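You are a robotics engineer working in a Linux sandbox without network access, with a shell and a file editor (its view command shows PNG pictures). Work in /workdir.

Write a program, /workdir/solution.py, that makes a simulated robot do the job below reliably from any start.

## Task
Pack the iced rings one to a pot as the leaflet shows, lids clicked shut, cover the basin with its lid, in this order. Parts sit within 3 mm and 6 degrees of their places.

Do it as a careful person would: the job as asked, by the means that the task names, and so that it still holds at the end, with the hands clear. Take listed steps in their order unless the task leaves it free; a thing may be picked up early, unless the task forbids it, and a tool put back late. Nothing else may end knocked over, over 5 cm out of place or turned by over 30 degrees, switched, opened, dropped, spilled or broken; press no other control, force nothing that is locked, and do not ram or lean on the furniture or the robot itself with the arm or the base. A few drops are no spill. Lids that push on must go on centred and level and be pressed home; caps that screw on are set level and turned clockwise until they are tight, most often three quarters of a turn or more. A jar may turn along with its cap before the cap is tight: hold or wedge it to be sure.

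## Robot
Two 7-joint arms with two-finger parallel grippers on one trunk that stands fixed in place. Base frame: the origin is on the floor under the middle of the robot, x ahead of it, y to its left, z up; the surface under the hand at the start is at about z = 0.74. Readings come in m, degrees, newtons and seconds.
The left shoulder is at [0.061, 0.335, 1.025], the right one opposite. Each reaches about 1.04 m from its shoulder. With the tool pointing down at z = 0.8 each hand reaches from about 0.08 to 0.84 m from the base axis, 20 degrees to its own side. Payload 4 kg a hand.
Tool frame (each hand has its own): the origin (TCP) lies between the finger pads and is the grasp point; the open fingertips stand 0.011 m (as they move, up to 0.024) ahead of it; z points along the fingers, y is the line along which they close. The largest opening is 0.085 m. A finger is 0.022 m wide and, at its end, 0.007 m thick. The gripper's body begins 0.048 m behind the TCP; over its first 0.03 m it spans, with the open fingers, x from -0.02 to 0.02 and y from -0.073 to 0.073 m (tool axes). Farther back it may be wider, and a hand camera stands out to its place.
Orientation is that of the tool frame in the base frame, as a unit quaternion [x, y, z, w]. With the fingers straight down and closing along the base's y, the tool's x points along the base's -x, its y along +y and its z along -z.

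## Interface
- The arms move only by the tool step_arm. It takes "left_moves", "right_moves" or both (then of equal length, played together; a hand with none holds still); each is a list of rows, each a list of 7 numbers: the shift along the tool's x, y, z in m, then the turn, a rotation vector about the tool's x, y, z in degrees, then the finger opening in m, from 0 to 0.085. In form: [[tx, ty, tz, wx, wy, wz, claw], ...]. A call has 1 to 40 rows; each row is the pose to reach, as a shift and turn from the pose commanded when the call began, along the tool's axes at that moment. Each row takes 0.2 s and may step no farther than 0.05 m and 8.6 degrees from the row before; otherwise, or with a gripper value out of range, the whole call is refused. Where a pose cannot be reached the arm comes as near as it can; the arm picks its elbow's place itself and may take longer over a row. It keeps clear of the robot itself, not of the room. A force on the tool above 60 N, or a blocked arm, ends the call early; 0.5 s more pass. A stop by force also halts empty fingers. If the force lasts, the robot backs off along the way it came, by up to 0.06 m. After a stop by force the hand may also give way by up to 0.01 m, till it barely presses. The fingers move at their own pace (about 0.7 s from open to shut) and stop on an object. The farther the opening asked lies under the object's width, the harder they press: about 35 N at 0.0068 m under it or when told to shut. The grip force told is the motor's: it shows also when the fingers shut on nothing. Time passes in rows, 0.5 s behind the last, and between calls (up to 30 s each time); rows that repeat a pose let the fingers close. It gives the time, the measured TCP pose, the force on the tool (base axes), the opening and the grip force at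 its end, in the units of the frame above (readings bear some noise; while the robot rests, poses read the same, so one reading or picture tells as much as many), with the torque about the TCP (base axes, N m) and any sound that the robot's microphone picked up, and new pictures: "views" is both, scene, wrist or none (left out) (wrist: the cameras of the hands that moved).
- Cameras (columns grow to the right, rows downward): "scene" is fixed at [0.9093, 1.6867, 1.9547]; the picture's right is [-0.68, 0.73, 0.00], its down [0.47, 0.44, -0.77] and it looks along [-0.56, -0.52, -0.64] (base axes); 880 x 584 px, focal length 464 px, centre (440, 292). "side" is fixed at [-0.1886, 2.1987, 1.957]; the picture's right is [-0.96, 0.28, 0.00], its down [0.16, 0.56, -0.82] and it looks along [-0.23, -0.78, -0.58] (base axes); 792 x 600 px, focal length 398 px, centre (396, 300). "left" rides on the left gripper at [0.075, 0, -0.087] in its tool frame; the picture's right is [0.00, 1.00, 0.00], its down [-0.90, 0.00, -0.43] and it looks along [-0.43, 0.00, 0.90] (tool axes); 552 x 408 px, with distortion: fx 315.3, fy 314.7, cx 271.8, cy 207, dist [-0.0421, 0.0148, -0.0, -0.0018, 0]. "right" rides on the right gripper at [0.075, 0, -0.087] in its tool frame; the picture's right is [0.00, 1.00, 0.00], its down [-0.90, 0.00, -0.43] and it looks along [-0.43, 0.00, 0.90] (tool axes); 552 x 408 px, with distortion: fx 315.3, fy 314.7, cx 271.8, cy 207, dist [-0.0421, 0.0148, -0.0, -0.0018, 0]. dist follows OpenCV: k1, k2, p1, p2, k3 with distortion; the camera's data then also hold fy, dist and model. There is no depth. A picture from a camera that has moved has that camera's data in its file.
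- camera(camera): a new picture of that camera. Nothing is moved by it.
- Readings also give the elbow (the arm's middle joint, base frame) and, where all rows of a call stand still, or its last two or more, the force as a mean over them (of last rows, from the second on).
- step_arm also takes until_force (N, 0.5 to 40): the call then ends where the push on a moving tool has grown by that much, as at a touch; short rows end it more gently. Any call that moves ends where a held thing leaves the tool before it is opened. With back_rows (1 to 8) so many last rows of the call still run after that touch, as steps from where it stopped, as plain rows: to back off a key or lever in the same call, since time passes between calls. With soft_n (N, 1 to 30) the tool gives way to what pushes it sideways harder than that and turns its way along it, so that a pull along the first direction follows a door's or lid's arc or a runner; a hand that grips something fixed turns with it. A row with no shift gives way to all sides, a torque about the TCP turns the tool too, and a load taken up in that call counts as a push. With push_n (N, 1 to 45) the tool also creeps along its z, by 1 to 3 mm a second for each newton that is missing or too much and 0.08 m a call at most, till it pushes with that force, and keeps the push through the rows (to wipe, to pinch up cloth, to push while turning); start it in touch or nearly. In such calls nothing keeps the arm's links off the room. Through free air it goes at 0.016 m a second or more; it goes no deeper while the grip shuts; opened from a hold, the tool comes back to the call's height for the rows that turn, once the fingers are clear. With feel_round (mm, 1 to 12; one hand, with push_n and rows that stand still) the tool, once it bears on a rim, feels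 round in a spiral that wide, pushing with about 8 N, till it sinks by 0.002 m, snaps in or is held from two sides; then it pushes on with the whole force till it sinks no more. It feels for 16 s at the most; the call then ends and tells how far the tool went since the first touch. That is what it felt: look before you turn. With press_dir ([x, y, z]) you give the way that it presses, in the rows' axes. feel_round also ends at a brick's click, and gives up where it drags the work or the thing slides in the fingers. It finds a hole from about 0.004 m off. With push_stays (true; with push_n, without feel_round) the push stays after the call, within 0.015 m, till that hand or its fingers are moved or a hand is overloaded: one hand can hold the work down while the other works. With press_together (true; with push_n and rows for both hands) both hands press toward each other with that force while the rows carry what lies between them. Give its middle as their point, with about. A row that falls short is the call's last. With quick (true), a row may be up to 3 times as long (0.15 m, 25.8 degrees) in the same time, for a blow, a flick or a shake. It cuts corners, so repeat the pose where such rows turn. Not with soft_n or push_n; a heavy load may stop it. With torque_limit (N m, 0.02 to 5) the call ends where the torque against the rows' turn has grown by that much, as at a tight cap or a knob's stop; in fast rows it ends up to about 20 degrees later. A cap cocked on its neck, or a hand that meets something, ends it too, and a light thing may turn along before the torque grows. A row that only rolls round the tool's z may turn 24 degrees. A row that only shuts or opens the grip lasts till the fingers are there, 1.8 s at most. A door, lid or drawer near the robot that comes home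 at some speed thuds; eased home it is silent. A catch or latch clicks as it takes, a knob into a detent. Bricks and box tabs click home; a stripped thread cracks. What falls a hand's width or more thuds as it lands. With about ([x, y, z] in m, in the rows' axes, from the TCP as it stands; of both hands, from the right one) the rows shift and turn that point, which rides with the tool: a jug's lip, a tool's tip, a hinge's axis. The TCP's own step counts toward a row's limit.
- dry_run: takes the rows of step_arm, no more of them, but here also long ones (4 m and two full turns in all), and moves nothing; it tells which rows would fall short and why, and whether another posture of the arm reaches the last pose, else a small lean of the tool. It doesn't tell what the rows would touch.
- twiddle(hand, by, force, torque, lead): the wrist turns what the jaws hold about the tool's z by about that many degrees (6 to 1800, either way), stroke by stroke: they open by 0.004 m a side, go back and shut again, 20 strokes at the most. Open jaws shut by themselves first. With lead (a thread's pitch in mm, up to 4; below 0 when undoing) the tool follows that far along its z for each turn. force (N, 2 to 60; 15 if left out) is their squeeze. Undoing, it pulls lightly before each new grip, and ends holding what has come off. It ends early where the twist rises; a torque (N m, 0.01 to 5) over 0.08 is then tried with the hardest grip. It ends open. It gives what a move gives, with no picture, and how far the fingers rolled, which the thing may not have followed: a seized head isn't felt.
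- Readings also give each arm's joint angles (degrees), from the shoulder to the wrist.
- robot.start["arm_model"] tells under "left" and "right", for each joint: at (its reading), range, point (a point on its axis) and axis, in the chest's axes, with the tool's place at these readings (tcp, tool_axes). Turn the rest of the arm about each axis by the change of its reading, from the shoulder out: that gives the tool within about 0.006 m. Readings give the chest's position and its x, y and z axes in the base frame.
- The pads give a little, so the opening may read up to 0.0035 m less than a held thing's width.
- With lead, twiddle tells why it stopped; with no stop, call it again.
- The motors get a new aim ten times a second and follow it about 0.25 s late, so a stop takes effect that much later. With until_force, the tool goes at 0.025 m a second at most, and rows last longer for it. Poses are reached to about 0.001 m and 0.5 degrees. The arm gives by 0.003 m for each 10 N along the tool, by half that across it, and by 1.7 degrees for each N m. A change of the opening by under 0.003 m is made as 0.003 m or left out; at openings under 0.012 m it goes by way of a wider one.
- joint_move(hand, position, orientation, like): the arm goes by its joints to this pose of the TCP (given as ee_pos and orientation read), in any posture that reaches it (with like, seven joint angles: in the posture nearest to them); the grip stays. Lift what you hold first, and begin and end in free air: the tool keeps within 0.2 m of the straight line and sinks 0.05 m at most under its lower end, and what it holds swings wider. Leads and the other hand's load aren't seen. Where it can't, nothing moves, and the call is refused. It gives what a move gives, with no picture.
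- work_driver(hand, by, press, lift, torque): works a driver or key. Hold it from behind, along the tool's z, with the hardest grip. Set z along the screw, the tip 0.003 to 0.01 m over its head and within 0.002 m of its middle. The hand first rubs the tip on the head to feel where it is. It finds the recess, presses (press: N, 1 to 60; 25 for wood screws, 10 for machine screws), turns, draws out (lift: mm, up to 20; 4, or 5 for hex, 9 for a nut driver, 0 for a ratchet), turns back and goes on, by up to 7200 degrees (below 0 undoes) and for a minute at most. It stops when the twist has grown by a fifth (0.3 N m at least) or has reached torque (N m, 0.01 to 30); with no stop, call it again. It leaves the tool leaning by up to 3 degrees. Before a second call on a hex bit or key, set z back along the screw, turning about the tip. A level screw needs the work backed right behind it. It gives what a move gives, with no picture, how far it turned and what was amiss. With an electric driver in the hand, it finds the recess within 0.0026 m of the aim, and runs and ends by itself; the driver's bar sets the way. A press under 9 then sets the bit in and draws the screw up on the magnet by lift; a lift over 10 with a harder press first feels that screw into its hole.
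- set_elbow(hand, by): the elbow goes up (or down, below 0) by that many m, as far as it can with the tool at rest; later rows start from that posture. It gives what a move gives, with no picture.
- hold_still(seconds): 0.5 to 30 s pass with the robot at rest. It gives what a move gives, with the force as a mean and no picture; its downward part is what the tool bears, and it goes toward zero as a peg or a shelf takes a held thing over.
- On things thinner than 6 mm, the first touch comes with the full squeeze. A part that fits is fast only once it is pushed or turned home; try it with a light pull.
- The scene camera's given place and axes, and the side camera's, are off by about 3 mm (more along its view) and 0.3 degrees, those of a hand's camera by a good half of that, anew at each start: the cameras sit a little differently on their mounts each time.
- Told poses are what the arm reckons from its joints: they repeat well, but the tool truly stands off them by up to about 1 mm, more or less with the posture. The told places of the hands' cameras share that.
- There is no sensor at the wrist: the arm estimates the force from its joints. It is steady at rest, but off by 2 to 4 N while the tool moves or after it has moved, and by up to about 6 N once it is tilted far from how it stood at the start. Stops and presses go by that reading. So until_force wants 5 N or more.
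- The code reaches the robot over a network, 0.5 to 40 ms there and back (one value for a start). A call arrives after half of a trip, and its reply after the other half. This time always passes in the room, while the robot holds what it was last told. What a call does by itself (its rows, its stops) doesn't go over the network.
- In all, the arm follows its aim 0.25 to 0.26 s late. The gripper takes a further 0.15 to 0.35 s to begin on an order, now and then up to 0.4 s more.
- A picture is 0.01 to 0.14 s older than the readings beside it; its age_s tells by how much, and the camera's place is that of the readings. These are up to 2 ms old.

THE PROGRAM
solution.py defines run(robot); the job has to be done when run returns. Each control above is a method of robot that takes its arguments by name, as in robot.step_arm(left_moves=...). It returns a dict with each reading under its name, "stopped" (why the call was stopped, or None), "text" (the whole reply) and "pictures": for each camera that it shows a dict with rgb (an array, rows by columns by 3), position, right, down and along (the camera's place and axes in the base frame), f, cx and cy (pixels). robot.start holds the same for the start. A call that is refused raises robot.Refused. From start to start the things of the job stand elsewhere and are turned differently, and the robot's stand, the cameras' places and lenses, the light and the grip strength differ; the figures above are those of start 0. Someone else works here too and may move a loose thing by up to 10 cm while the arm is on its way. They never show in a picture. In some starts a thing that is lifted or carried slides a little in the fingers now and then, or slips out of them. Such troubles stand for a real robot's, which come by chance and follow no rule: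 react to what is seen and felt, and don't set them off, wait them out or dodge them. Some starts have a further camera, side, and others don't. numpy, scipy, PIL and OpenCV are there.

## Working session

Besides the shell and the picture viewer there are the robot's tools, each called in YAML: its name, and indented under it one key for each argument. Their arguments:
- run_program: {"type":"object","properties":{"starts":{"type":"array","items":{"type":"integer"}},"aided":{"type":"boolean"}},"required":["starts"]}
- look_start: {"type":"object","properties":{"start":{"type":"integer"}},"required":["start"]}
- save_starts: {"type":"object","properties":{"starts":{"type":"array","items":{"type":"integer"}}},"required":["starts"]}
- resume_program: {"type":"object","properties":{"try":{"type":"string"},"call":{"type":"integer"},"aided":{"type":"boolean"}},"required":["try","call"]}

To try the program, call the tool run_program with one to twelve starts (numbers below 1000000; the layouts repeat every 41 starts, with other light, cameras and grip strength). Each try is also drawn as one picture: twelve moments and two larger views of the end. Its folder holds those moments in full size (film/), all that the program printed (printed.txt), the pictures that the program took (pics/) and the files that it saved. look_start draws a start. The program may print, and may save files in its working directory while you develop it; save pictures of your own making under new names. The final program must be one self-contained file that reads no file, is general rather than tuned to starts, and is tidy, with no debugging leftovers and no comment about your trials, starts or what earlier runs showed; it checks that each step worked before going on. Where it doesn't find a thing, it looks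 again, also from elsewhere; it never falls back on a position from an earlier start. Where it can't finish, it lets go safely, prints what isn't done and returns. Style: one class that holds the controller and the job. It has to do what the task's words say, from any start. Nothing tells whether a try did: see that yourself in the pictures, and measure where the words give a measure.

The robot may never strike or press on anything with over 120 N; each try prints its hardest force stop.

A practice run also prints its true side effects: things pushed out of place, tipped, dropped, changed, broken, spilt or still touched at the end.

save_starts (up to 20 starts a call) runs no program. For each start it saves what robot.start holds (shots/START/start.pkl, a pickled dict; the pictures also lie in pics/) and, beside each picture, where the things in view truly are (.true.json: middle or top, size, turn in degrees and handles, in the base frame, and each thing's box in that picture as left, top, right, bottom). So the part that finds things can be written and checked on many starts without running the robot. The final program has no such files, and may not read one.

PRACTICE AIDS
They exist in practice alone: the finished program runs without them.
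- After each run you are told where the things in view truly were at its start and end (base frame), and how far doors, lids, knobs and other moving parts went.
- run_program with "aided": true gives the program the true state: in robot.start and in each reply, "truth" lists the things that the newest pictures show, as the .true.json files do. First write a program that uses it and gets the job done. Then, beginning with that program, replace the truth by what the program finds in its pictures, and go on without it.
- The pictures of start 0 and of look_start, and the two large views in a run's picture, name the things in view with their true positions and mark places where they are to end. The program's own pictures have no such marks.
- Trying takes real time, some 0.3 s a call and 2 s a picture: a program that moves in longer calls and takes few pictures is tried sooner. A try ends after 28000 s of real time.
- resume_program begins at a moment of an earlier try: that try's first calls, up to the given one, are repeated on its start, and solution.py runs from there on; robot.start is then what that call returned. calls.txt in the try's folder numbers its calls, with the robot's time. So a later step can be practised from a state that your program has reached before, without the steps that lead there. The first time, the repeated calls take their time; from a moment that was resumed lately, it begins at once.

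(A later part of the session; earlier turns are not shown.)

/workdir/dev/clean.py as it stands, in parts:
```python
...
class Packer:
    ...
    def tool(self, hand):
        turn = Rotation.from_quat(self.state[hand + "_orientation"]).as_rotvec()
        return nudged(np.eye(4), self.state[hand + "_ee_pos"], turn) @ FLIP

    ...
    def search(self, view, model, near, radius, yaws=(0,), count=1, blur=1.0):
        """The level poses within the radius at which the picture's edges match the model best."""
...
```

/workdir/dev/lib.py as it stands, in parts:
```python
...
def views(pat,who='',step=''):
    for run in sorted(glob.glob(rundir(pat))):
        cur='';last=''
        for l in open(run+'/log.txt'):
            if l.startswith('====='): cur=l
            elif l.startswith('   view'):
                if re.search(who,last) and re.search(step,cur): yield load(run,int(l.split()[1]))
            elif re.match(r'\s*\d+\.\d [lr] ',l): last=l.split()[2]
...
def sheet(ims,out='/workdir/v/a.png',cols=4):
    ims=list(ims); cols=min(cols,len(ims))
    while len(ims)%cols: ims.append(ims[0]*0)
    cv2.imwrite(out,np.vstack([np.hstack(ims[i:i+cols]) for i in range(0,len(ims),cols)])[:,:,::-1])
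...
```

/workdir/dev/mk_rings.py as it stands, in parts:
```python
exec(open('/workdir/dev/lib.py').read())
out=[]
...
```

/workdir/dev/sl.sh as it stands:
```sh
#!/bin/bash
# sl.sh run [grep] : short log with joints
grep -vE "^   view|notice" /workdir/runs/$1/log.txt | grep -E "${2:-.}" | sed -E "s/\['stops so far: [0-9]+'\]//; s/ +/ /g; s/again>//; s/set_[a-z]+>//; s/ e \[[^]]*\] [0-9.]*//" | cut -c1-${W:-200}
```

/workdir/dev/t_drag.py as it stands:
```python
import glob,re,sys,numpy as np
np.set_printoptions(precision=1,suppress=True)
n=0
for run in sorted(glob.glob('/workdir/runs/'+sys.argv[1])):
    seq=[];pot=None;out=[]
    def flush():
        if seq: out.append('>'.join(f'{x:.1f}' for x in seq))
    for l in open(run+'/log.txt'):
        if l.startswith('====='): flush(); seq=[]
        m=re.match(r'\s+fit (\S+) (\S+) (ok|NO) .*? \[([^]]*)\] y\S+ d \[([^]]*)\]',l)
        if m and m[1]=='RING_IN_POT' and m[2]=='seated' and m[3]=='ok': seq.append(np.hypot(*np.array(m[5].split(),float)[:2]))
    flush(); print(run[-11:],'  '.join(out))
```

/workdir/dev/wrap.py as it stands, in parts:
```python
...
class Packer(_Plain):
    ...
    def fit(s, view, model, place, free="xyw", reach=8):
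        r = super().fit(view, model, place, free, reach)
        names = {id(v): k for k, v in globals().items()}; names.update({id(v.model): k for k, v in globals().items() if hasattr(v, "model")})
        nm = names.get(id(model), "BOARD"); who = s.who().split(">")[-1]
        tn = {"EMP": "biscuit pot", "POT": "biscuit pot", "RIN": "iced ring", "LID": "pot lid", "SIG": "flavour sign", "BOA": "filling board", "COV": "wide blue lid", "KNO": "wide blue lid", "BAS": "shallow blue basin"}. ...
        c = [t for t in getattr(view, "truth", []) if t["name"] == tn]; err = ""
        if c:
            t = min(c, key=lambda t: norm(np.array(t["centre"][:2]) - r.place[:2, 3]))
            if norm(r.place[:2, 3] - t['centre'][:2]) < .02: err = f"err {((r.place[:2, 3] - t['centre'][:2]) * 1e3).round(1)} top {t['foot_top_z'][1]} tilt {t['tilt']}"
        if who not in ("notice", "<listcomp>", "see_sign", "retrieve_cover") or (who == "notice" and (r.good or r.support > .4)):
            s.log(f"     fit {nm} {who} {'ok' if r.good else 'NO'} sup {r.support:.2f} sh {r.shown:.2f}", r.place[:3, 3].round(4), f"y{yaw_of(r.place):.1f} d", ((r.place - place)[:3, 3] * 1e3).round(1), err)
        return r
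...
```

```bash
cd /workdir; python3 dev/t_drag.py '041*'; python3 dev/t_ring.py '041*' | head -12; for s in 114 116 112; do echo "--- $s"; W=190 dev/sl.sh 041_start$s | awk '/===== set the sign/,/===== clear/' | grep -vE "unfold|park|sight" | head -32; done
```

```text
41_start101 2.6>1.0  1.0  0.4  1.4>1.2>1.5>1.6>0.9  2.9>1.1  2.9>1.7>0.8  2.6>1.0  1.7  1.4  1.1  1.1  0.4
41_start112 1.7>0.4  2.6>1.5>0.9  0.7  0.6  0.5  0.3  0.6  0.6  0.1  0.3>0.4  1.2  0.6
41_start113 3.1>2.0>1.3>1.9>1.6>1.1  3.0>2.2>1.6>1.9>1.1  0.6  0.5  1.9>1.4>0.5  2.7>1.1  0.7  0.6  1.3  0.9  1.2  0.6
41_start114 2.1>1.3>1.2>1.4>1.1  0.8  2.1>1.3>1.0  0.6  3.0>1.6>1.3>1.1  3.0>1.2  0.3  0.9  1.4  1.3  0.7  1.3
41_start115 0.5  3.1>1.4>0.9  2.7>0.9  1.1  0.5  3.0>1.6>1.5>0.6  1.2  0.5  0.6  0.4  1.3  0.8
41_start116 0.9  1.5>1.2  0.3  0.2  1.5>1.3>0.4  2.4>1.1  0.2  0.7  1.5  0.8  1.2  0.4
41_start117 2.5>2.3>2.1>0.7  0.6  2.0>2.1>2.1>1.1  2.2>2.5>1.0  1.0  3.1>0.6  1.5  0.4  0.6  1.2  0.9  1.7
41_start118 1.9>1.1  1.5>1.6>1.5>1.5>1.5>1.4  2.6>1.7>1.0  0.3  0.5  0.3  0.3  0.8  0.4  1.1  1.4  1.1
41_start119 2.7>1.9>1.0  1.1  0.6  2.9>0.6  0.9  1.6>0.9  0.6  0.8  1.3  1.1  0.7  0.6
41_start120 0.4  1.6>0.9  0.9  0.7  0.4  0.4  0.7  0.5  0.4  0.2>0.2  1.2  1.2
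41_start121 2.7>1.1  3.0>1.6>1.3>1.1  0.9  2.8>1.0  1.7>1.4>1.0  1.6>1.2  1.1  1.1  1.6  1.1  1.7  0.9
41_start123 3.1>1.7>0.7  2.2>1.5>0.9  1.8>0.5  2.7>1.7>1.3>1.3>1.3>1.1  1.8>1.7>1.7>1.0  2.5>0.5  1.2  1.3  0.5  0.4  1.3  0.7
41_start101 1.0/2.0/1.0  2.2/2.0/1.0  1.0/1.0/1.4  0.0/0.0/0.0  1.0/1.0/0.0  1.4/0.0/1.4
41_start112 0.0/0.8/0.8  1.4/2.5/1.1  1.0/0.8/0.8  0.0/0.6/0.6  1.0/1.3/0.9  1.0/1.2/0.4
41_start113 1.0/2.9/2.0  1.0/1.8/1.6  1.0/1.5/0.5  1.4/2.7/1.3  1.0/1.2/0.6  1.0/1.5/0.9
41_start114 0.0/0.8/0.8  1.4/0.5/1.1  2.2/2.2/0.6  2.0/1.4/0.6  0.0/1.0/1.0  2.2/1.4/1.1
41_start115 2.0/2.6/1.2  0.0/0.9/0.9  0.0/0.9/0.9  0.0/0.9/0.9  1.0/2.2/1.2  1.4/1.8/0.8
41_start116 0.0/1.4/1.4  1.0/1.0/1.4  2.0/1.4/1.4  0.0/1.0/1.0  1.0/1.0/0.0  1.4/2.2/1.0
41_start117 1.4/2.0/0.7  1.0/0.4/1.1  1.0/0.9/0.9  1.4/0.6/0.9  1.4/1.2/0.4  2.8/2.3/0.7
41_start118 0.0/1.0/1.0  1.0/2.2/1.4  1.0/2.0/1.0  1.0/1.0/1.4  2.0/1.4/1.4  1.0/0.0/1.0
41_start119 0.0/0.7/0.7  0.0/1.1/1.1  1.0/0.8/0.6  0.0/0.6/0.6  0.0/0.1/0.1  1.0/0.6/0.4
41_start120 1.0/1.6/0.7  1.0/1.1/0.5  0.0/0.6/0.6  0.0/0.4/0.4  1.4/2.2/1.0  1.0/1.6/0.6
41_start121 1.4/2.2/1.0  1.4/1.0/1.0  1.4/1.4/0.0  2.2/1.0/1.4  1.4/2.2/1.0  2.0/2.0/0.0
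41_start123 1.0/0.2/1.2  0.0/1.5/1.5  0.0/0.2/0.2  0.0/1.8/1.8  2.0/1.6/1.6  1.4/1.3/1.2
--- 114
===== set the sign up 1061
1123.7 r take_sign>overlook>travel n16 p [ 0.6556 -0.2729 0.8635] y8 pi45 F [0.2, 1.5, 3.2] w 0.0852 0.0 q [ 43 49 59 120 -124 44 108] ey -0.12 
 fit SIGN spot ok sup 1.00 sh 1.00 [ 0.7264 -0.2631 0.8047] y7.7 d [-0.9 -0.3 0.7] err [-0.6 -0.1] top 0.804 tilt 0
 fit SIGN_FACE take_sign ok sup 1.00 sh 1.00 [ 0.7266 -0.2631 0.804 ] y7.8 d [ 0.2 -0. 0. ] err [-0.4 -0.1] top 0.804 tilt 0
 plan right sign [ 0.727 -0.263] yaw 8 pitch 52 clear 19.3 tilt 0 spin 8 z 0.804 t 0.0
1125.8 r take_sign>travel n7 p [ 0.7208 -0.2635 0.8479] y8 pi52 F [0.6, 0.1, 3.1] w 0.0852 0.2 q [ 41 59 58 113 -137 49 112] ey -0.1 
1128.0 r take_sign>take>lower n8 p [ 0.7211 -0.2638 0.834 ] y8 pi52 F [0.1, 0.0, 3.4] w 0.0852 0.1 q [ 40 61 57 113 -139 50 112] ey -0.1 
 fit SIGN take ok sup 1.00 sh 1.00 [ 0.7266 -0.2634 0.804 ] y7.8 d [-0. -0.3 0. ] err [-0.4 -0.4] top 0.804 tilt 0
1131.7 r take_sign>take>seize>lower n15 p [ 0.7209 -0.2646 0.7931] y8 pi52 F [1.2, 1.0, 4.0] w 0.0852 0.1 q [ 40 67 56 113 -146 52 114] ey -0.09 
1133.2 r take_sign>take>seize n3 p [ 0.7209 -0.2646 0.793 ] y8 pi52 F [1.2, 0.9, 4.0] w 0.0701 7.1 q [ 40 67 56 113 -146 52 114] ey -0.09 
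1134.7 r take_sign>rise n5 p [ 0.7207 -0.2642 0.8181] y8 pi52 F [0.6, 3.8, 3.3] w 0.0701 7.8 q [ 40 63 57 113 -142 51 113] ey -0.09 
1139.1 r insert_sign>travel n19 p [0.6766 0.0409 0.8663] y-1 pi52 F [1.6, 0.0, 3.3] w 0.0701 7.3 q [ 70 57 45 90 -146 -8 93] ey 0.0 
 see_sign [ 0.0004 -0.0002 -0.0007] [-0. 0.005 0.0024]
 fit BOARD still_there ok sup 1.00 sh 0.54 [0.6652 0.0411 0.757 ] y-0.7 d [ 0.2 -0.4 0. ] err [0.2 0.1] top 0.757 tilt 0
1142.5 r insert_sign>travel n8 p [0.7368 0.0404 0.8671] y-1 pi52 F [1.0, 1.9, 2.2] w 0.0701 6.9 q [ 60 59 38 80 -148 -12 100] ey -0.02 
1147.2 r insert_sign>aim_sign>lower n20 p [0.7419 0.0406 0.8112] y-1 pi52 F [1.6, 0.1, 4.2] w 0.0701 7.0 q [ 61 66 40 79 -147 -8 94] ey 0.0 
 see_sign [0.0002 0. 0.0003] [ 0. -0.0019 -0.0001]
 fit SLOT_ALONE aim_sign ok sup 1.00 sh 0.54 [0.6651 0.041 0.757 ] y-0.7 d [-0.2 -0.1 0. ] 
1149.4 r insert_sign>rise n3 p [0.7419 0.0406 0.8113] y-1 pi52 F [1.5, 0.1, 4.2] w 0.0701 7.3 q [ 61 66 40 79 -147 -8 94] ey 0.0 
1154.4 r insert_sign>lower n22 p [0.7373 0.0407 0.796 ] y-1 pi52 F [-0.1, 0.4, 6.6] w 0.0701 6.8 q [ 62 68 42 79 -147 -6 91] ey 0.01 
 see_sign [-0.0003 0.0001 -0.0003] [-0. 0.0037 0.0007]
1156.7 r insert_sign n4 p [0.7373 0.0408 0.7961] y-1 pi52 F [0.4, 1.0, 4.3] w 0.0701 7.5 q [ 62 68 42 79 -147 -7 91] ey 0.01 
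1158.0 r release n4 p [0.7373 0.0408 0.796 ] y-1 pi52 F [0.4, 0.9, 3.7] w 0.0852 0.0 q [ 62 68 42 79 -147 -7 91] ey 0.01 
1160.0 r release>rise n7 p [0.737 0.0402 0.841 ] y-1 pi52 F [1.4, 0.5, 2.1] w 0.0852 0.0 q [ 61 62 40 80 -148 -10 97] ey -0.01 
 fit SIGN_FACE slotted NO sup 0.02 sh 1.00 [0.7445 0.0414 0.807 ] y-0.7 d [1.4 1.4 0. ] err [3.5 0.4] top 0.807 tilt 4
 fit SIGN_FACE slotted NO sup 0.00 sh 1.00 [0.7492 0.043 0.8068] y-0.7 d [1.9 3. 0. ] err [8.2 2. ] top 0.807 tilt 4
 fit SIGN_FACE slotted NO sup 0.46 sh 1.00 [0.7392 0.0406 0.8068] y-0.7 d [0.4 0.4 0. ] err [-1.8 -0.4] top 0.807 tilt 4
1163.0 r inspect>look>travel n12 p [0.7036 0.0186 0.8476] y29 pi40 F [1.0, 2.2, 1.3] w 0.0852 0.0 q [ 22 48 -10 87 -127 -8 132] ey -0.22 
 fit BOARD still_there ok sup 0.98 sh 0.50 [0.665 0.0409 0.757 ] y-0.7 d [-0.1 -0.1 0. ] err [-0. -0.1] top 0.757 tilt 0
 fit SIGN_FACE slotted NO sup 0.02 sh 1.00 [0.7446 0.0384 0.807 ] y-0.7 d [ 1.6 -1.5 0. ] err [ 3.6 -2.6] top 0.807 tilt 4
 fit SIGN_FACE slotted NO sup 0.31 sh 1.00 [0.7447 0.0383 0.8068] y-0.7 d [-2.6 -1.6 0. ] err [ 3.7 -2.7] top 0.807 tilt 4
 fit SIGN_FACE slotted ok sup 0.75 sh 1.00 [0.739 0.0405 0.8068] y-0.7 d [0.3 0.6 0. ] err [-2. -0.5] top 0.807 tilt 4
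--- 116
===== set the sign up 921
 975.9 r take_sign>overlook>travel n17 p [ 0.7006 -0.2361 0.8626] y-4 pi45 F [-1.3, 0.4, -0.1] w 0.0851 0.0 q [ 52 55 62 109 -116 29 79] ey -0.06 
 fit SIGN spot ok sup 1.00 sh 1.00 [ 0.7723 -0.2416 0.8051] y-3.9 d [-1.3 -0.2 1.1] err [-0.7 0.4] top 0.804 tilt 0
 fit SIGN_FACE take_sign ok sup 1.00 sh 1.00 [ 0.7727 -0.2417 0.804 ] y-3.7 d [ 0.4 -0.1 0. ] err [-0.3 0.3] top 0.804 tilt 0
 plan right sign [ 0.773 -0.242] yaw -4 pitch 52 clear 19.3 tilt 0 spin -4 z 0.804 t 0.0
 977.9 r take_sign>travel n7 p [ 0.7659 -0.241 0.8474] y-4 pi52 F [-1.5, 0.8, -0.3] w 0.0851 0.0 q [ 50 66 65 103 -132 34 84] ey -0.04 
 980.0 r take_sign>take>lower n8 p [ 0.7665 -0.241 0.8344] y-4 pi52 F [-1.8, 0.8, 1.3] w 0.0851 0.1 q [ 50 68 65 103 -135 35 85] ey -0.04 
 fit SIGN take ok sup 1.00 sh 1.00 [ 0.7729 -0.2416 0.804 ] y-3.8 d [0.2 0.2 0. ] err [-0.1 0.4] top 0.804 tilt 0
 983.7 r take_sign>take>seize>lower n15 p [ 0.7668 -0.2415 0.7923] y-4 pi52 F [-0.8, 2.0, -0.6] w 0.0851 0.1 q [ 49 74 64 102 -142 37 87] ey -0.03 
 985.2 r take_sign>take>seize n3 p [ 0.7668 -0.2415 0.7924] y-4 pi52 F [-0.8, 1.8, 0.1] w 0.07 7.3 q [ 49 74 64 102 -142 37 87] ey -0.03 
 986.7 r take_sign>rise n5 p [ 0.7668 -0.2414 0.8178] y-4 pi52 F [-3.0, 0.2, -0.8] w 0.07 7.7 q [ 49 71 65 102 -137 36 86] ey -0.03 
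 991.0 r insert_sign>travel n19 p [0.7404 0.0874 0.8655] y0 pi52 F [-2.3, -0.4, -0.7] w 0.07 7.4 q [ 52 58 17 71 -121 -25 84] ey -0.05 
 see_sign [ 0.0003 -0.0002 -0.001 ] [0. 0.0078 0.0019]
 fit BOARD still_there ok sup 1.00 sh 0.52 [0.7287 0.0865 0.757 ] y0.5 d [ 0.4 -0.2 0. ] err [-0.3 -0.5] top 0.757 tilt 0
 994.6 r insert_sign>travel n8 p [0.801 0.0874 0.8669] y1 pi52 F [-2.2, 0.0, -0.5] w 0.07 7.8 q [ 44 63 9 58 -123 -29 94] ey -0.08 
 999.2 r insert_sign>aim_sign>lower n20 p [0.805 0.0876 0.8098] y1 pi52 F [-1.1, 0.9, -1.3] w 0.07 7.6 q [ 45 69 14 57 -123 -25 89] ey -0.06 
 see_sign [-0. -0.0002 0.0002] [ 0. -0.0023 -0.0011]
 fit SLOT_ALONE aim_sign ok sup 0.96 sh 0.52 [0.7284 0.0864 0.757 ] y0.3 d [-0.4 -0. 0. ] 
1002.0 r insert_sign>rise n3 p [0.805 0.0877 0.8099] y1 pi52 F [-0.8, 0.8, -1.4] w 0.07 8.0 q [ 45 69 14 57 -123 -25 89] ey -0.06 
1006.5 r insert_sign>lower n20 p [0.8009 0.0865 0.7954] y1 pi52 F [-3.0, -0.3, 2.7] w 0.07 7.6 q [ 46 70 16 58 -121 -24 85] ey -0.05 
 see_sign [-0.0001 0.0003 0.0003] [-0. -0.0004 -0.0016]
1009.3 r insert_sign n4 p [0.8008 0.0866 0.7955] y0 pi52 F [-2.2, 0.5, 0.4] w 0.07 8.1 q [ 46 70 15 58 -121 -24 86] ey -0.05 
1010.6 r release n4 p [0.8006 0.0864 0.7948] y0 pi52 F [-3.0, 0.1, 0.0] w 0.0851 0.0 q [ 46 70 16 58 -121 -24 85] ey -0.05 
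1012.5 r release>rise n7 p [0.8004 0.0864 0.84 ] y1 pi52 F [-1.9, 1.6, -1.2] w 0.0851 0.1 q [ 45 66 13 58 -124 -26 92] ey -0.06 
 fit SIGN_FACE slotted NO sup 0.00 sh 1.00 [0.8076 0.0863 0.807 ] y0.3 d [ 1.2 -0.5 0. ] err [ 3.6 -0.7] top 0.807 tilt 7
 fit SIGN_FACE slotted NO sup 0.00 sh 1.00 [0.8128 0.0857 0.8068] y0.3 d [ 2.1 -1.1 0. ] err [ 8.8 -1.3] top 0.807 tilt 7
 fit SIGN_FACE slotted NO sup 0.00 sh 1.00 [0.7999 0.0863 0.8068] y0.3 d [-2.1 -0.5 0. ] err [-4.1 -0.7] top 0.807 tilt 7
1015.5 r inspect>look>travel n12 p [0.7672 0.0647 0.8483] y29 pi40 F [-1.3, 1.6, 1.1] w 0.0851 0.2 q [ 16 60 -30 67 -121 -24 139] ey -0.24 
 fit BOARD still_there ok sup 1.00 sh 0.49 [0.7281 0.0863 0.757 ] y0.4 d [-0.3 -0.1 0. ] err [-0.9 -0.7] top 0.757 tilt 0
 fit SIGN_FACE slotted NO sup 0.40 sh 1.00 [0.8066 0.0894 0.807 ] y0.4 d [0.6 2.6 0. ] err [2.6 2.4] top 0.807 tilt 7
 fit SIGN_FACE slotted NO sup 0.44 sh 1.00 [0.8106 0.0873 0.8068] y0.4 d [0.2 0.5 0. ] err [6.6 0.3] top 0.807 tilt 7
 fit SIGN_FACE slotted NO sup 0.17 sh 1.00 [0.7996 0.0864 0.8068] y0.4 d [-2.2 -0.4 0. ] err [-4.4 -0.6] top 0.807 tilt 7
--- 112
===== set the sign up 983
1036.8 r take_sign>overlook>travel n15 p [ 0.6096 -0.2411 0.8631] y-1 pi45 F [-1.7, 0.9, -0.6] w 0.0851 0.1 q [ 60 53 69 127 -128 39 96] ey -0.04 
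 fit SIGN spot ok sup 1.00 sh 1.00 [ 0.6827 -0.2422 0.8044] y-0.7 d [-1.6 0.6 0.4] err [0.7 0.8] top 0.804 tilt 0
 fit SIGN_FACE take_sign ok sup 1.00 sh 1.00 [ 0.6829 -0.2421 0.804 ] y-0.7 d [0.2 0. 0. ] err [0.9 0.9] top 0.804 tilt 0
 plan right sign [ 0.683 -0.242] yaw -1 pitch 52 clear 19.3 tilt 0 spin -1 z 0.804 t 0.0
1038.8 r take_sign>travel n7 p [ 0.6766 -0.243 0.8471] y-1 pi52 F [-2.5, 1.4, -0.3] w 0.0851 0.0 q [ 56 64 68 121 -141 45 98] ey -0.02 
1041.0 r take_sign>take>lower n8 p [ 0.677 -0.2422 0.8347] y-1 pi52 F [-3.2, 1.5, -0.9] w 0.0851 0.1 q [ 56 66 68 121 -143 47 98] ey -0.01 
 fit SIGN take ok sup 1.00 sh 1.00 [ 0.6832 -0.2425 0.804 ] y-0.7 d [ 0.2 -0.4 0. ] err [1.2 0.5] top 0.804 tilt 0
1044.7 r take_sign>take>seize>lower n15 p [ 0.6767 -0.2426 0.7924] y-0 pi52 F [-2.7, 0.4, -2.5] w 0.0851 0.1 q [ 55 73 65 120 -150 50 99] ey -0.01 
1046.4 r take_sign>take>seize n3 p [ 0.6767 -0.2426 0.7924] y-1 pi52 F [-2.8, 0.4, -2.4] w 0.07 6.7 q [ 55 73 65 120 -150 50 99] ey -0.01 
1047.9 r take_sign>rise n5 p [ 0.6769 -0.2428 0.8176] y-1 pi52 F [-2.8, 1.6, -1.0] w 0.07 6.7 q [ 55 69 67 121 -146 48 99] ey -0.01 
1050.2 r insert_sign>travel n19 p [ 0.6544 -0.0892 0.8661] y0 pi52 F [-3.5, 1.1, -1.5] w 0.0672 0.0 q [ 73 59 63 112 -138 21 86] ey 0.02 ['stopped in row 9 (right hand): the held thing left 
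!!!! RuntimeError('the load has left the fingers')
1051.8 r recover n3 p [ 0.6544 -0.0895 0.8659] y0 pi52 F [-3.5, 1.3, -1.0] w 0.0773 0.0 q [ 73 59 63 113 -138 21 86] ey 0.02 
1053.5 r recover>travel n6 p [ 0.6547 -0.0899 0.8962] y0 pi52 F [-1.7, 1.1, -0.1] w 0.0773 0.1 q [ 73 54 62 112 -133 17 86] ey -0.01 
1075.9 r inspect>look>travel n21 p [0.6572 0.0542 0.8471] y33 pi40 F [-2.3, 0.4, -2.3] w 0.0851 0.1 q [ 62 55 51 94 -98 34 75] ey -0.03 
 fit BOARD still_there ok sup 0.97 sh 0.48 [0.618 0.076 0.757] y1.6 d [ 0.3 -0.3 0. ] err [1. 1.] top 0.757 tilt 0
 fit SIGN_FACE slotted NO sup 0.00 sh 1.00 [0.6951 0.0773 0.807 ] y1.6 d [-0.9 -0.8 0. ] 
 fit SIGN_FACE slotted NO sup 0.00 sh 1.00 [0.7002 0.08 0.8068] y1.6 d [-0.1 1.8 0. ] 
 fit SIGN_FACE slotted NO sup 0.00 sh 1.00 [0.6896 0.0776 0.8068] y1.6 d [-2.1 -0.4 0. ] 
 SCAN 130 sign 0.27 [ 0.669 -0.138 0.75 ] tilt 15 off 50 err [ -8. 51. -35.] true tilt 23 t 11
 SCAN 133 sign 0.21 [ 0.715 -0.101 0.749] tilt 8 off 38 err [ 38. 88. -36.] true tilt 23 t 12
 SCAN 136 sign 0.23 [ 0.719 -0.014 0.749] tilt 12 off 13 err [ 42. 175. -36.] true tilt 23 t 14
 SCAN 139 sign 0.27 [0.646 0.015 0.758] tilt 27 off 40 err [-31. 204. -27.] true tilt 23 t 15
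 SCAN 142 sign 0.27 [ 0.582 -0.018 0.76 ] tilt 18 off 72 err [-95. 171. -25.] true tilt 23 t 15
 SCAN 145 sign 0.24 [ 0.674 -0.137 0.742] tilt 30 off 66 err [ -3. 52. -43.] true tilt 23 t 14
 SCAN 148 sign 0.30 [ 0.681 -0.15 0.769] tilt 40 off 30 err [ 4. 39. -16.] true tilt 23 t 11
 SCAN 151 sign 0.26 [ 0.675 -0.266 0.738] tilt 21 off 26 err [ -2. -77. -47.] true tilt 23 t 11
 SCAN 154 sign 0.21 [ 0.713 -0.245 0.747] tilt 17 off 59 err [ 36. -56. -38.] true tilt 23 t 11
 SCAN 157 sign 0.28 [ 0.679 -0.149 0.763] tilt 32 off 51 err [ 2. 40. -22.] true tilt 23 t 10
 SCAN 160 sign 0.29 [ 0.67 -0.137 0.74 ] tilt 14 off 42 err [ -7. 52. -45.] true tilt 23 t 10
 SCAN 163 sign 0.23 [ 0.676 -0.28 0.748] tilt 16 off 92 err [ -1. -91. -37.] true tilt 23 t 12
```

```bash
cd /workdir && cat > /tmp/v.py <<'EOF'
exec(open('/workdir/dev/lib.py').read())
ims=[]
for run in ('041_start114','041_start116','041_start112'):
  k=0
  for P,w in views(run,step='set the sign'):
    t=[x for x in w.truth if x['name']=='flavour sign']
    if re.search('insert_sign>lower|release|inspect' if run[-1]!='2' else 'sight',w.who):
        print(w.name,w.who,t and (t[0]['centre'],t[0]['tilt'],t[0]['foot_top_z']),w.tool[:3,3]); im=w.rgb.copy(); cv2.putText(im,w.name,(5,20),0,0.6,(255,0,0),2); ims.append(im); k+=1
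        if k==3: break
sheet(ims,cols=3)
EOF
python3 /tmp/v.py
```

```text
114/v141 set the sign up set_sign>insert_sign>lower ([0.743, 0.041, 0.777], 0, [0.747, 0.807]) [0.7373 0.0407 0.796 ]
114/v142 set the sign up set_sign>release>rise ([0.741, 0.041, 0.777], 4, [0.747, 0.807]) [0.737  0.0402 0.841 ]
114/v143 set the sign up set_sign>inspect>look>travel ([0.741, 0.041, 0.777], 4, [0.747, 0.807]) [0.7036 0.0186 0.8476]
116/v128 set the sign up set_sign>insert_sign>lower ([0.807, 0.087, 0.777], 0, [0.747, 0.807]) [0.8009 0.0865 0.7954]
116/v129 set the sign up set_sign>release>rise ([0.804, 0.087, 0.777], 7, [0.747, 0.807]) [0.8004 0.0864 0.84  ]
116/v130 set the sign up set_sign>inspect>look>travel ([0.804, 0.087, 0.777], 7, [0.747, 0.807]) [0.7672 0.0647 0.8483]
112/v130 set the sign up set_sign>trace_sign>trace>sight>overlook>travel ([0.677, -0.189, 0.785], 23, [0.744, 0.827]) [ 0.6107 -0.1093  0.9124]
112/v131 set the sign up set_sign>trace_sign>trace>sight>overlook>travel ([0.677, -0.189, 0.785], 23, [0.744, 0.827]) [ 0.5919 -0.0861  0.8478]
112/v132 set the sign up set_sign>trace_sign>trace>sight>overlook>travel ([0.677, -0.189, 0.785], 23, [0.744, 0.827]) [ 0.6385 -0.1091  0.8478]
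```

View /workdir/v/a.png

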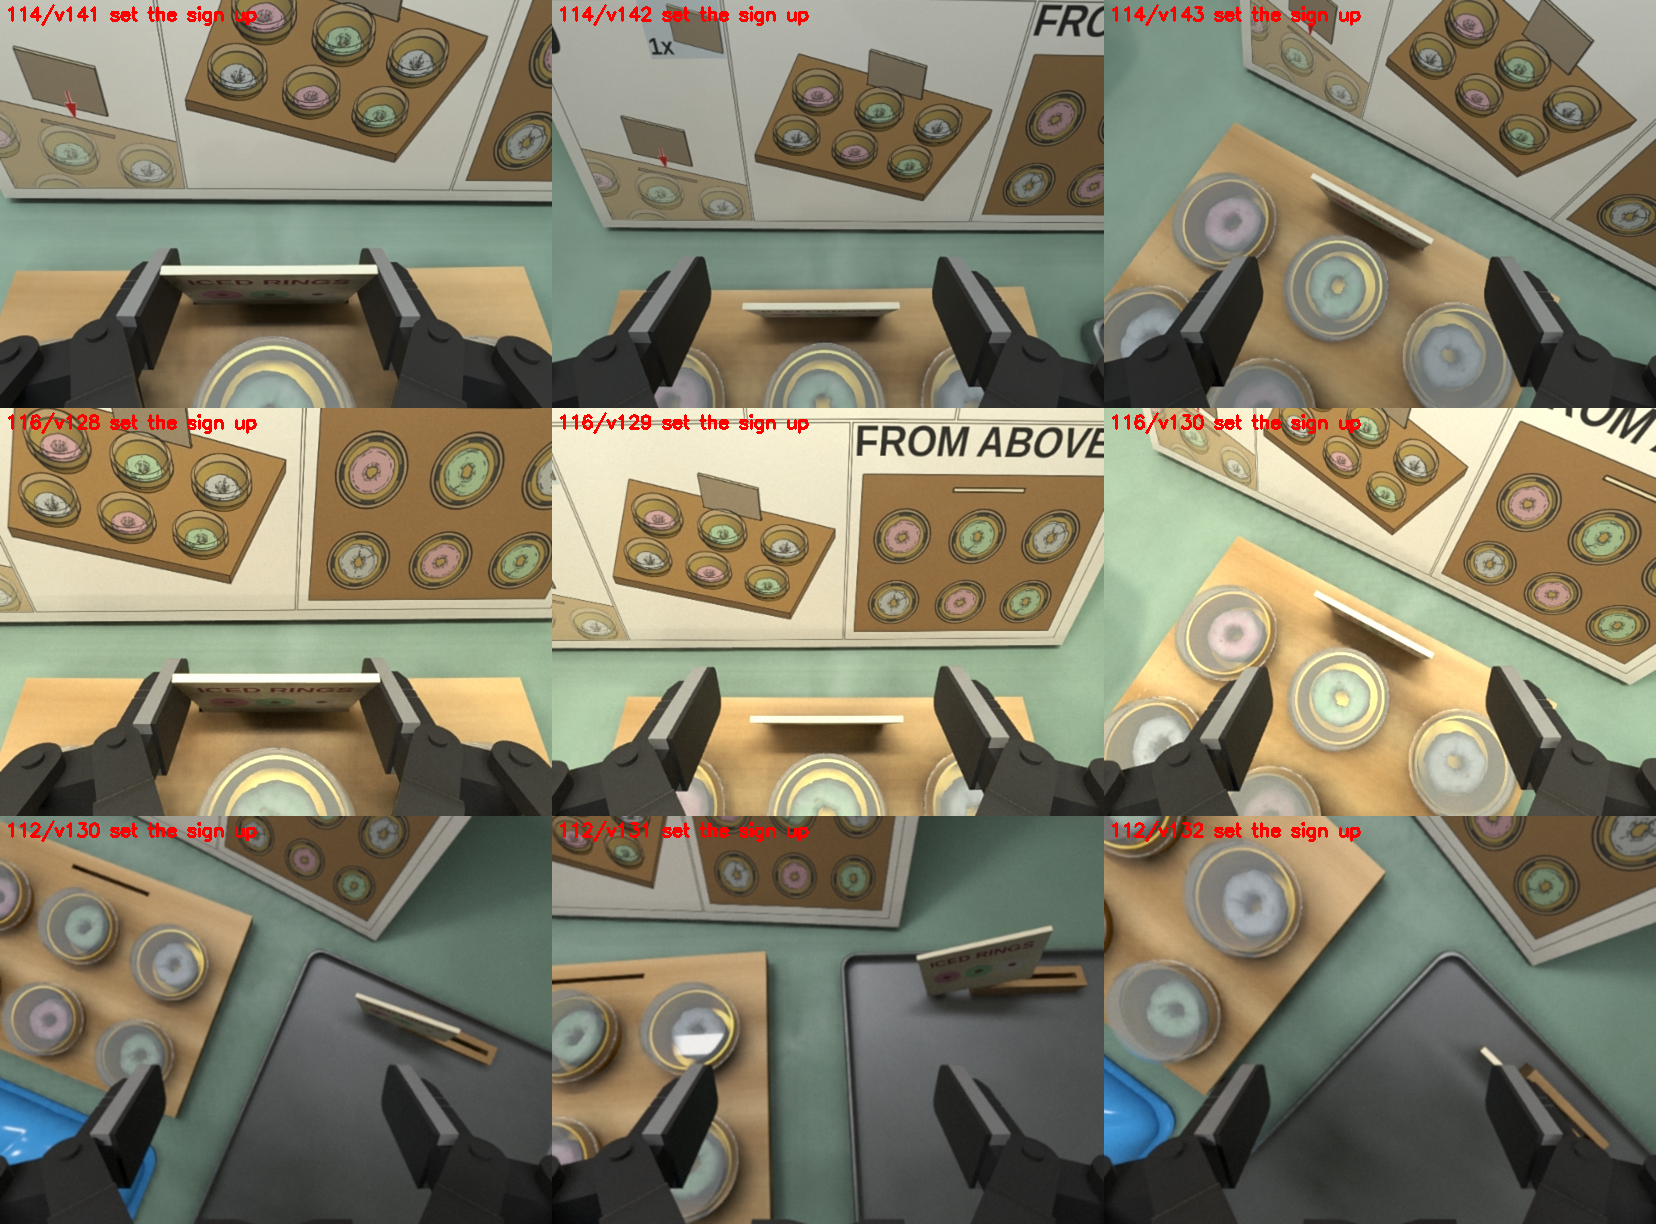

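```bash
cd /workdir; wc -l src/*.py; cat src/p1_head.py
```

```text
  261 src/p1_head.py
  208 src/p2_control.py
  208 src/p3_vision.py
  194 src/p4_find.py
  545 src/p5_job.py
 1416 total
"""Packs the iced rings into lidded pots on the filling board, sets the sign up and covers the basin.

Everything is located with the two hand cameras, by fitting the things' edges to the pictures.
Poses are 4 x 4 matrices in the base frame; lengths are in metres and angles in degrees.
A hand's pose has its origin at the TCP, x towards the camera and z from the fingers to the wrist.
"""
import itertools
from functools import partial
from types import SimpleNamespace

import cv2
import numpy as np
from numpy.linalg import inv, norm
from scipy.optimize import least_squares
from scipy.spatial.transform import Rotation

UP = np.array([0.0, 0.0, 1.0])


def pose(position=(0, 0, 0), yaw=0.0, pitch=0.0):
    matrix = np.eye(4)
    matrix[:3, :3] = Rotation.from_euler("ZY", [yaw, -pitch], degrees=True).as_matrix()
    matrix[:3, 3] = position
    return matrix


def nudged(matrix, shift, turn=(0, 0, 0)):
    """The pose shifted, and turned about its own origin by a rotation vector, both in outer axes."""
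    result = matrix.copy()
    result[:3, 3] += shift
    result[:3, :3] = Rotation.from_rotvec(turn).as_matrix() @ matrix[:3, :3]
    return result


def change(start, goal):
    """The shift and the turn that nudge one pose to another."""
    return goal[:3, 3] - start[:3, 3], Rotation.from_matrix(goal[:3, :3] @ start[:3, :3].T).as_rotvec()


def tilted(turns):
    """The rotations that spin by the last entry about z and then tilt by the first two."""
    return Rotation.from_rotvec(turns * [1, 1, 0]) * Rotation.from_rotvec(turns * [0, 0, 1])


def apply(matrix, points):
    return np.asarray(points, float) @ matrix[:3, :3].T + matrix[:3, 3]


def yaw_of(matrix):
    return np.degrees(np.arctan2(-matrix[0, 1], matrix[1, 1]))


def lean_of(axis, yaw):
    """How far an axis leans back from upright, for one who looks along that yaw."""
    forward, _, upward = axis @ pose(yaw=yaw)[:3, :3]
    return np.degrees(np.arctan2(-forward, upward))


def apart(a, b):
    """The level distance between two poses."""
    return norm(a[:2, 3] - b[:2, 3])


def loop(half_x, half_y, radius, z, colour, at=(0, 0), foot=(0, 0), spacing=0.003):
    """Edge points round a level rounded rectangle, in which the colour mix is higher than outside.

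    foot (outwards, upwards) leads to the lower edge of the wall, which is the outline where the wall shows.
    Each row holds five vectors: point, foot point, outward normal, tangent and colour mix.
    """
    rows = []
    for quarter in range(4):
        a, b = (half_x, half_y) if quarter % 2 == 0 else (half_y, half_x)
        count = int(2 * (b - radius) / spacing)
        part = [(a, (b - radius) * (2 * (i + 0.5) / count - 1), 1, 0) for i in range(count)]
        count = int(np.pi / 2 * radius / spacing)
        for angle in (np.arange(count) + 0.5) / max(count, 1) * np.pi / 2:
            c, s = np.cos(angle), np.sin(angle)
            part.append((a - radius + radius * c, b - radius + radius * s, c, s))
        turn = pose(yaw=90 * quarter)[:3, :3]
        for x, y, c, s in part:
            point, normal = turn @ [x, y, z] + [*at, 0], turn @ [c, s, 0]
            rows.append([point, point + foot[0] * normal + foot[1] * UP, normal, np.cross(UP, normal), colour])
    return np.array(rows)


def circle(radius, z, colour, at=(0, 0), foot=(0, 0), spacing=0.003):
    return loop(radius, radius, radius, z, colour, at, foot, spacing)


def sides(rows):
    """A loop's far, left, near and right side."""
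    quarter = np.rint(np.arctan2(rows[:, 2, 1], rows[:, 2, 0]) / (np.pi / 2)) % 4
    return [rows[quarter == index] for index in range(4)]


def upright(rows):
    """Level edges stood up to face the robot, so that their x points up."""
    return np.concatenate([apply(pose(pitch=90), rows[:, :4]), rows[:, 4:]], axis=1)


def shape(*parts, contrast, needs, slack=1.0, rough=0.0, hints=()):
    """Edges to fit, with the least step in colour that counts and the share of each part that has to be found.

    slack (pixels) and rough (metres) tell how far a found edge may lie from the model's.
    Hints are edges that help the fit where they are found, but need not be.
    """
    rows = np.vstack([*parts, *hints])
    labels = np.repeat(np.arange(len(parts) + len(hints)), [len(part) for part in (*parts, *hints)])
    return SimpleNamespace(**dict(zip(("points", "feet", "normals", "tangents", "colours"), rows.swapaxes(0, 1))),
                           parts=[labels == index for index in range(len(parts))],
                           contrast=contrast, needs=needs, slack=slack, rough=rough)


def hoop(radius, z, count, tube=0.0, at=(0, 0), half=None):
    """A loop that shows as an edge however its thing lies; with a tube, the edge lies that far to its side."""
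    half = half or (radius, radius)
    rows = loop(*half, radius, z, UP, at, spacing=(4 * sum(half) - 1.72 * radius) / count)
    return SimpleNamespace(points=rows[:, 0], tangents=rows[:, 3], tube=tube)


def spokes(radius, z, count):
    """A ring of points at which edges run towards the middle."""
    rows = circle(radius, z, UP, spacing=6.28 * radius / count)
    return SimpleNamespace(points=rows[:, 0], tangents=rows[:, 2], tube=0.0)


def block(half_x, half_y, radius, top, wall=None, at=(0, 0)):
    """An upright prism on a rounded rectangle, or the wall of that thickness round it."""
    return SimpleNamespace(half=np.array([half_x, half_y]), radius=radius, top=top, wall=wall, at=at)


def outside(solid, points):
    """How far points lie outside a block, sideways; below 0 within it."""
    corner = np.abs(points[..., :2] - solid.at) - solid.half + solid.radius
    distance = norm(np.maximum(corner, 0), axis=-1) + np.minimum(corner.max(-1), 0) - solid.radius
    return distance if solid.wall is None else np.maximum(-distance, distance - solid.wall)


def fingertip(opening):
    """How far the fingertips stand ahead of the TCP."""
    return 0.011 + 0.055 * (np.sqrt(1 - ((opening / 2 - 0.007) / 0.055) ** 2) - 0.766)


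def gripper(opening):
    """The corners of the gripper's convex parts: pad, link and knuckle on either side."""
    half, tip = opening / 2, fingertip(opening)
    parts = [(0.011, [(half + y, z - tip) for y in (0, 0.007) for z in (0, 0.038)]),
             (0.0135, [(half + y, z - tip) for y, z in ((0, 0.04), (0.013, 0.035), (0.032, 0.047), (0.032, 0.056))]),
             (0.02, [(half + 0.002, 0.04 - tip), (half + 0.014, 0.044 - tip), (0.012, 0.06), (0.07, 0.055)])]
    return [np.array([(x, side * y, z) for x in (-width, width) for y, z in outline])
            for width, outline in parts for side in (-1, 1)]


# The robot and the table.
FLIP = np.diag([1.0, -1.0, -1.0, 1.0])
SHOULDER = {"left": np.array([0.061, 0.335, 1.025]), "right": np.array([0.061, -0.335, 1.025])}
OTHER = {"left": "right", "right": "left"}
REST = {"left": pose((0.46, 0.40, 1.09), 0, 10), "right": pose((0.46, -0.22, 1.09), 0, 10)}
PARKED = {"left": REST["left"], "right": pose((0.58, 0.0, 1.05), 25, 10)}
PASSING = pose((0.58, 0.12, 1.02), 90, 90) @ pose(yaw=-135)
ELBOW_UP, ELBOW_IN = [0, 15, 0, 100, 0, 55, 0], [80, 31, 101, 93, -34, 83, 21]
POSTURE = {"left": ELBOW_UP, "right": ELBOW_IN}
WRIST = np.array([0, 0, 0.3095])
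REACH = (0.29, 0.725)
CAMERA, SIGHT = np.array([0.075, 0, 0.087]), np.array([-0.43, 0, -0.903])
OPEN = 0.085
TABLE = 0.74
HEADROOM = 0.818

# The leaflet: the wells in the board's frame, with the ring that each is to get, and the sign's slot.
WELLS = [(x, y) for x in (0.03, -0.05) for y in (0.08, 0, -0.08)]
ICING = ["pink", "green", "white", "white", "pink", "green"]
WELL_DEPTH = 0.010
POT_FLOOR, LID_TOP, COVER_SEAT = 0.0035, 0.036, -0.001
SLOT = (0.078, 0)

# Colour mixes (red, green, blue) that set a thing off from what lies round it.
WOOD, DARK, AMBER, CREAM = (1, -0.3, -0.4), (-0.6, -0.4, 0), (0.45, 0, -1), (0.7, 0.5, -0.2)

BOARD_EDGES = sides(loop(0.092, 0.125, 0, 0, WOOD, spacing=0.005))
SLOT_EDGES = loop(0.0019, 0.0355, 0, 0, DARK, at=SLOT)
WELL_EDGES = [circle(0.0255, 0, DARK, at=well, spacing=0.004) for well in WELLS]
SIGN_EDGES = sides(loop(0.0015, 0.035, 0, 0, CREAM, spacing=0.001))
POT_EDGES = np.vstack([circle(0.0261, 0, AMBER, foot=(-0.0035, -0.025)), circle(0.0249, 0, (-0.3, -0.7, 0))])
ROUND = range(0, 360, 10)

# The kinds of things.
# As it stands. height: of the origin over what it stands on; floor: height of what it offers to stand on, from
#   its origin; kept: its place along the tray or basin; yaws: how it may lie; model: its edges; solids: its bulk.
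# To grip it. turns: those that leave it the same; flats: the ways that the fingers fit it; pitches: of the hand,
#   the best first; depth: of the fingertips under the origin; gap, width, squeeze: finger openings.
# Once it has fallen. hoops: its edges; steepest: its greatest tilt; spins: whether its turn shows; likeness: the
#   scores at which a find is likely and sure; waist: how far under the origin the fingers meet it.
BOARD = SimpleNamespace(
    name="board", height=0.017, floor=0, yaws=range(-30, 31, 3), solids=[block(0.092, 0.125, 0, 0)])
TRAY = SimpleNamespace(
    name="tray", height=0.010, floor=-0.006, yaws=range(-30, 31, 3),
    model=shape(*sides(loop(0.1917, 0.1403, 0.0115, 0, (1, -1, 0), spacing=0.006)), contrast=2, needs=0.5, slack=1.5),
    solids=[block(0.182, 0.131, 0.004, 0.002, wall=0.008), block(0.011, 0.045, 0, 0.008, at=(0.164, 0))])
BASIN = SimpleNamespace(
    name="basin", height=0.0564, floor=-0.0534, yaws=range(0, 180, 3),
    model=shape(*sides(loop(0.1382, 0.0867, 0.0213, 0, (0, -0.5, -0.5), spacing=0.005)),
                contrast=2, needs=0.5, slack=1.5),
    solids=[block(0.126, 0.078, 0.02, 0.002, wall=0.03), block(0.119, 0.073, 0.02, -0.010, wall=0.01),
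            block(0.113, 0.068, 0.02, -0.024, wall=0.01), block(0.106, 0.064, 0.015, -0.038, wall=0.01)])
COVER = SimpleNamespace(
    name="basin lid", height=0.0044, yaws=range(0, 180, 3), turns=(0, 180), flats=(45, 75, 105, 135),
    model=shape(*sides(loop(0.1345, 0.0835, 0.0206, 0, (-1, 0, 1), spacing=0.005)),
                contrast=4, needs=0.5, slack=2),
    solids=[block(0.1345, 0.0835, 0.02, 0.008), block(0.11, 0.06, 0.02, 0.024), block(0.013, 0.013, 0.013, 0.043)],
    pitches=(24, 16, 32, 8), depth=-0.030, gap=0.045, width=0.0256, squeeze=0.018)
SIGN = SimpleNamespace(
    name="sign", kept=0.164, height=0.060, yaws=range(-30, 31, 3), turns=(0,), flats=(0,),
    model=shape(*SIGN_EDGES, contrast=3, needs=0.6), solids=[block(0.003, 0.035, 0, 0)],
    pitches=(52, 47, 57, 62), depth=0.030, gap=OPEN, width=0.070, squeeze=0.067)
POT = SimpleNamespace(
    name="pot", kept=-0.1, height=0.025, yaws=(0,), turns=ROUND, flats=(0,),
    model=shape(POT_EDGES, contrast=2.5, needs=0.5, slack=1.5),
    solids=[block(0.0263, 0.0263, 0.0263, 0)],
    pitches=(30, 36, 24, 42, 18, 48, 12), depth=0.008, gap=0.066, width=0.0515, squeeze=0.048,
    hoops=[hoop(0.0255, 0, 28), hoop(0.0226, -0.0238, 12)],
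    steepest=100, spins=False, likeness=(0.25, 0.42), waist=0.001)
LID = SimpleNamespace(
    name="lid", kept=0.05, height=0.016, yaws=(0,), turns=ROUND, flats=(0,),
    model=shape(circle(0.0258, 0, (0.33, 0.33, 0.33), foot=(0.001, -0.012)), contrast=1, needs=0.6, slack=2),
    solids=[block(0.0295, 0.0295, 0.0295, 0)],
    pitches=(36, 30, 42, 24, 48), depth=0.012, gap=0.070, width=0.0592, squeeze=0.054,
    hoops=[hoop(0.0258, 0, 20), hoop(0.0295, -0.006, 12), hoop(0.0295, -0.016, 12)],
    steepest=45, spins=False, likeness=(0.25, 0.32), waist=0.010)
RING = SimpleNamespace(
    name="ring", kept=0, height=0.008, yaws=(0,), turns=ROUND, flats=(0,),
    model=shape(circle(0.018, 0, (1, 0.3, -0.7), spacing=0.002), contrast=4, needs=0.65, slack=1, rough=0.001),
    solids=[block(0.0185, 0.0185, 0.0185, 0.007)],
    pitches=(24, 30, 18, 36, 12, 42), depth=0.004, gap=0.047, width=0.0365, squeeze=0.0335,
    hoops=[hoop(0.011, 0.002, 24, tube=0.007), hoop(0.011, 0.002, 12, tube=-0.0062)],
    steepest=90, spins=False, likeness=(0.4, 0.66), waist=0)

# How things look in their places.
EMPTY_POT = shape(np.vstack([POT_EDGES, circle(0.0225, -0.0225, (-0.65, 1, 0))]), contrast=1.5, needs=0.45, slack=1.5)
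RING_IN_POT = shape(circle(0.0045, 0, (0.7, 0.2, -1), spacing=0.001),
                    hints=[circle(0.0182, 0, (-0.7, -0.2, 1), spacing=0.002)],
                    contrast=3, needs=0.45, slack=1.5, rough=0.0012)
LID_ON_POT = shape(circle(0.0295, -0.006, (-0.6, 0, 1), foot=(0, -0.01)), contrast=2, needs=0.5, slack=2)
SLOT_ALONE = shape(SLOT_EDGES, contrast=3, needs=0.5, slack=1.5)
SIGN_TOP = sides(loop(0.0015, 0.035, 0, 0, (0, 0.3, 0.7), spacing=0.001))
SIGN_FACE = shape(SIGN_TOP[2], *[upright(circle(0.0083, 0.0015, colour, at=(-0.0322, y), spacing=0.001))
                                 for y, colour in ((0.0195, (0.6, -1, 0.4)), (0, (-1, 1, 0)))],
                  hints=SIGN_TOP[1::2], contrast=1, needs=0.5, slack=1.5)
KNOB = shape(circle(0.0118, 0.041, (0.3, 0.5, 0.2), spacing=0.0015), contrast=2, needs=0.7, slack=1, rough=0.001)

# How the basin lid and the sign look once they have fallen.
UNDER_KNOB = shape(loop(0.1345, 0.0835, 0.0206, -0.041, (-1, 0, 1), spacing=0.008), contrast=4, needs=0.5, slack=4)
STRAY_KNOB = SimpleNamespace(
    name="knob", height=0.053, steepest=40, spins=False, likeness=(0.18, 0.3),
    hoops=[hoop(0.0118, 0, 20), spokes(0.03, -0.017, 16), spokes(0.05, -0.019, 16)])
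FALLEN_SIGN = SimpleNamespace(
    name="sign", height=0.0015, steepest=100, spins=True, likeness=(0.36, 0.6),
    hoops=[hoop(0, 0.0015, 26, tube=0.0002, half=(0.03, 0.035))]
    + [hoop(0.0085, 0.0015, 8, tube=-0.0002, at=(-0.0022, y)) for y in (0, 0.0195)])
```

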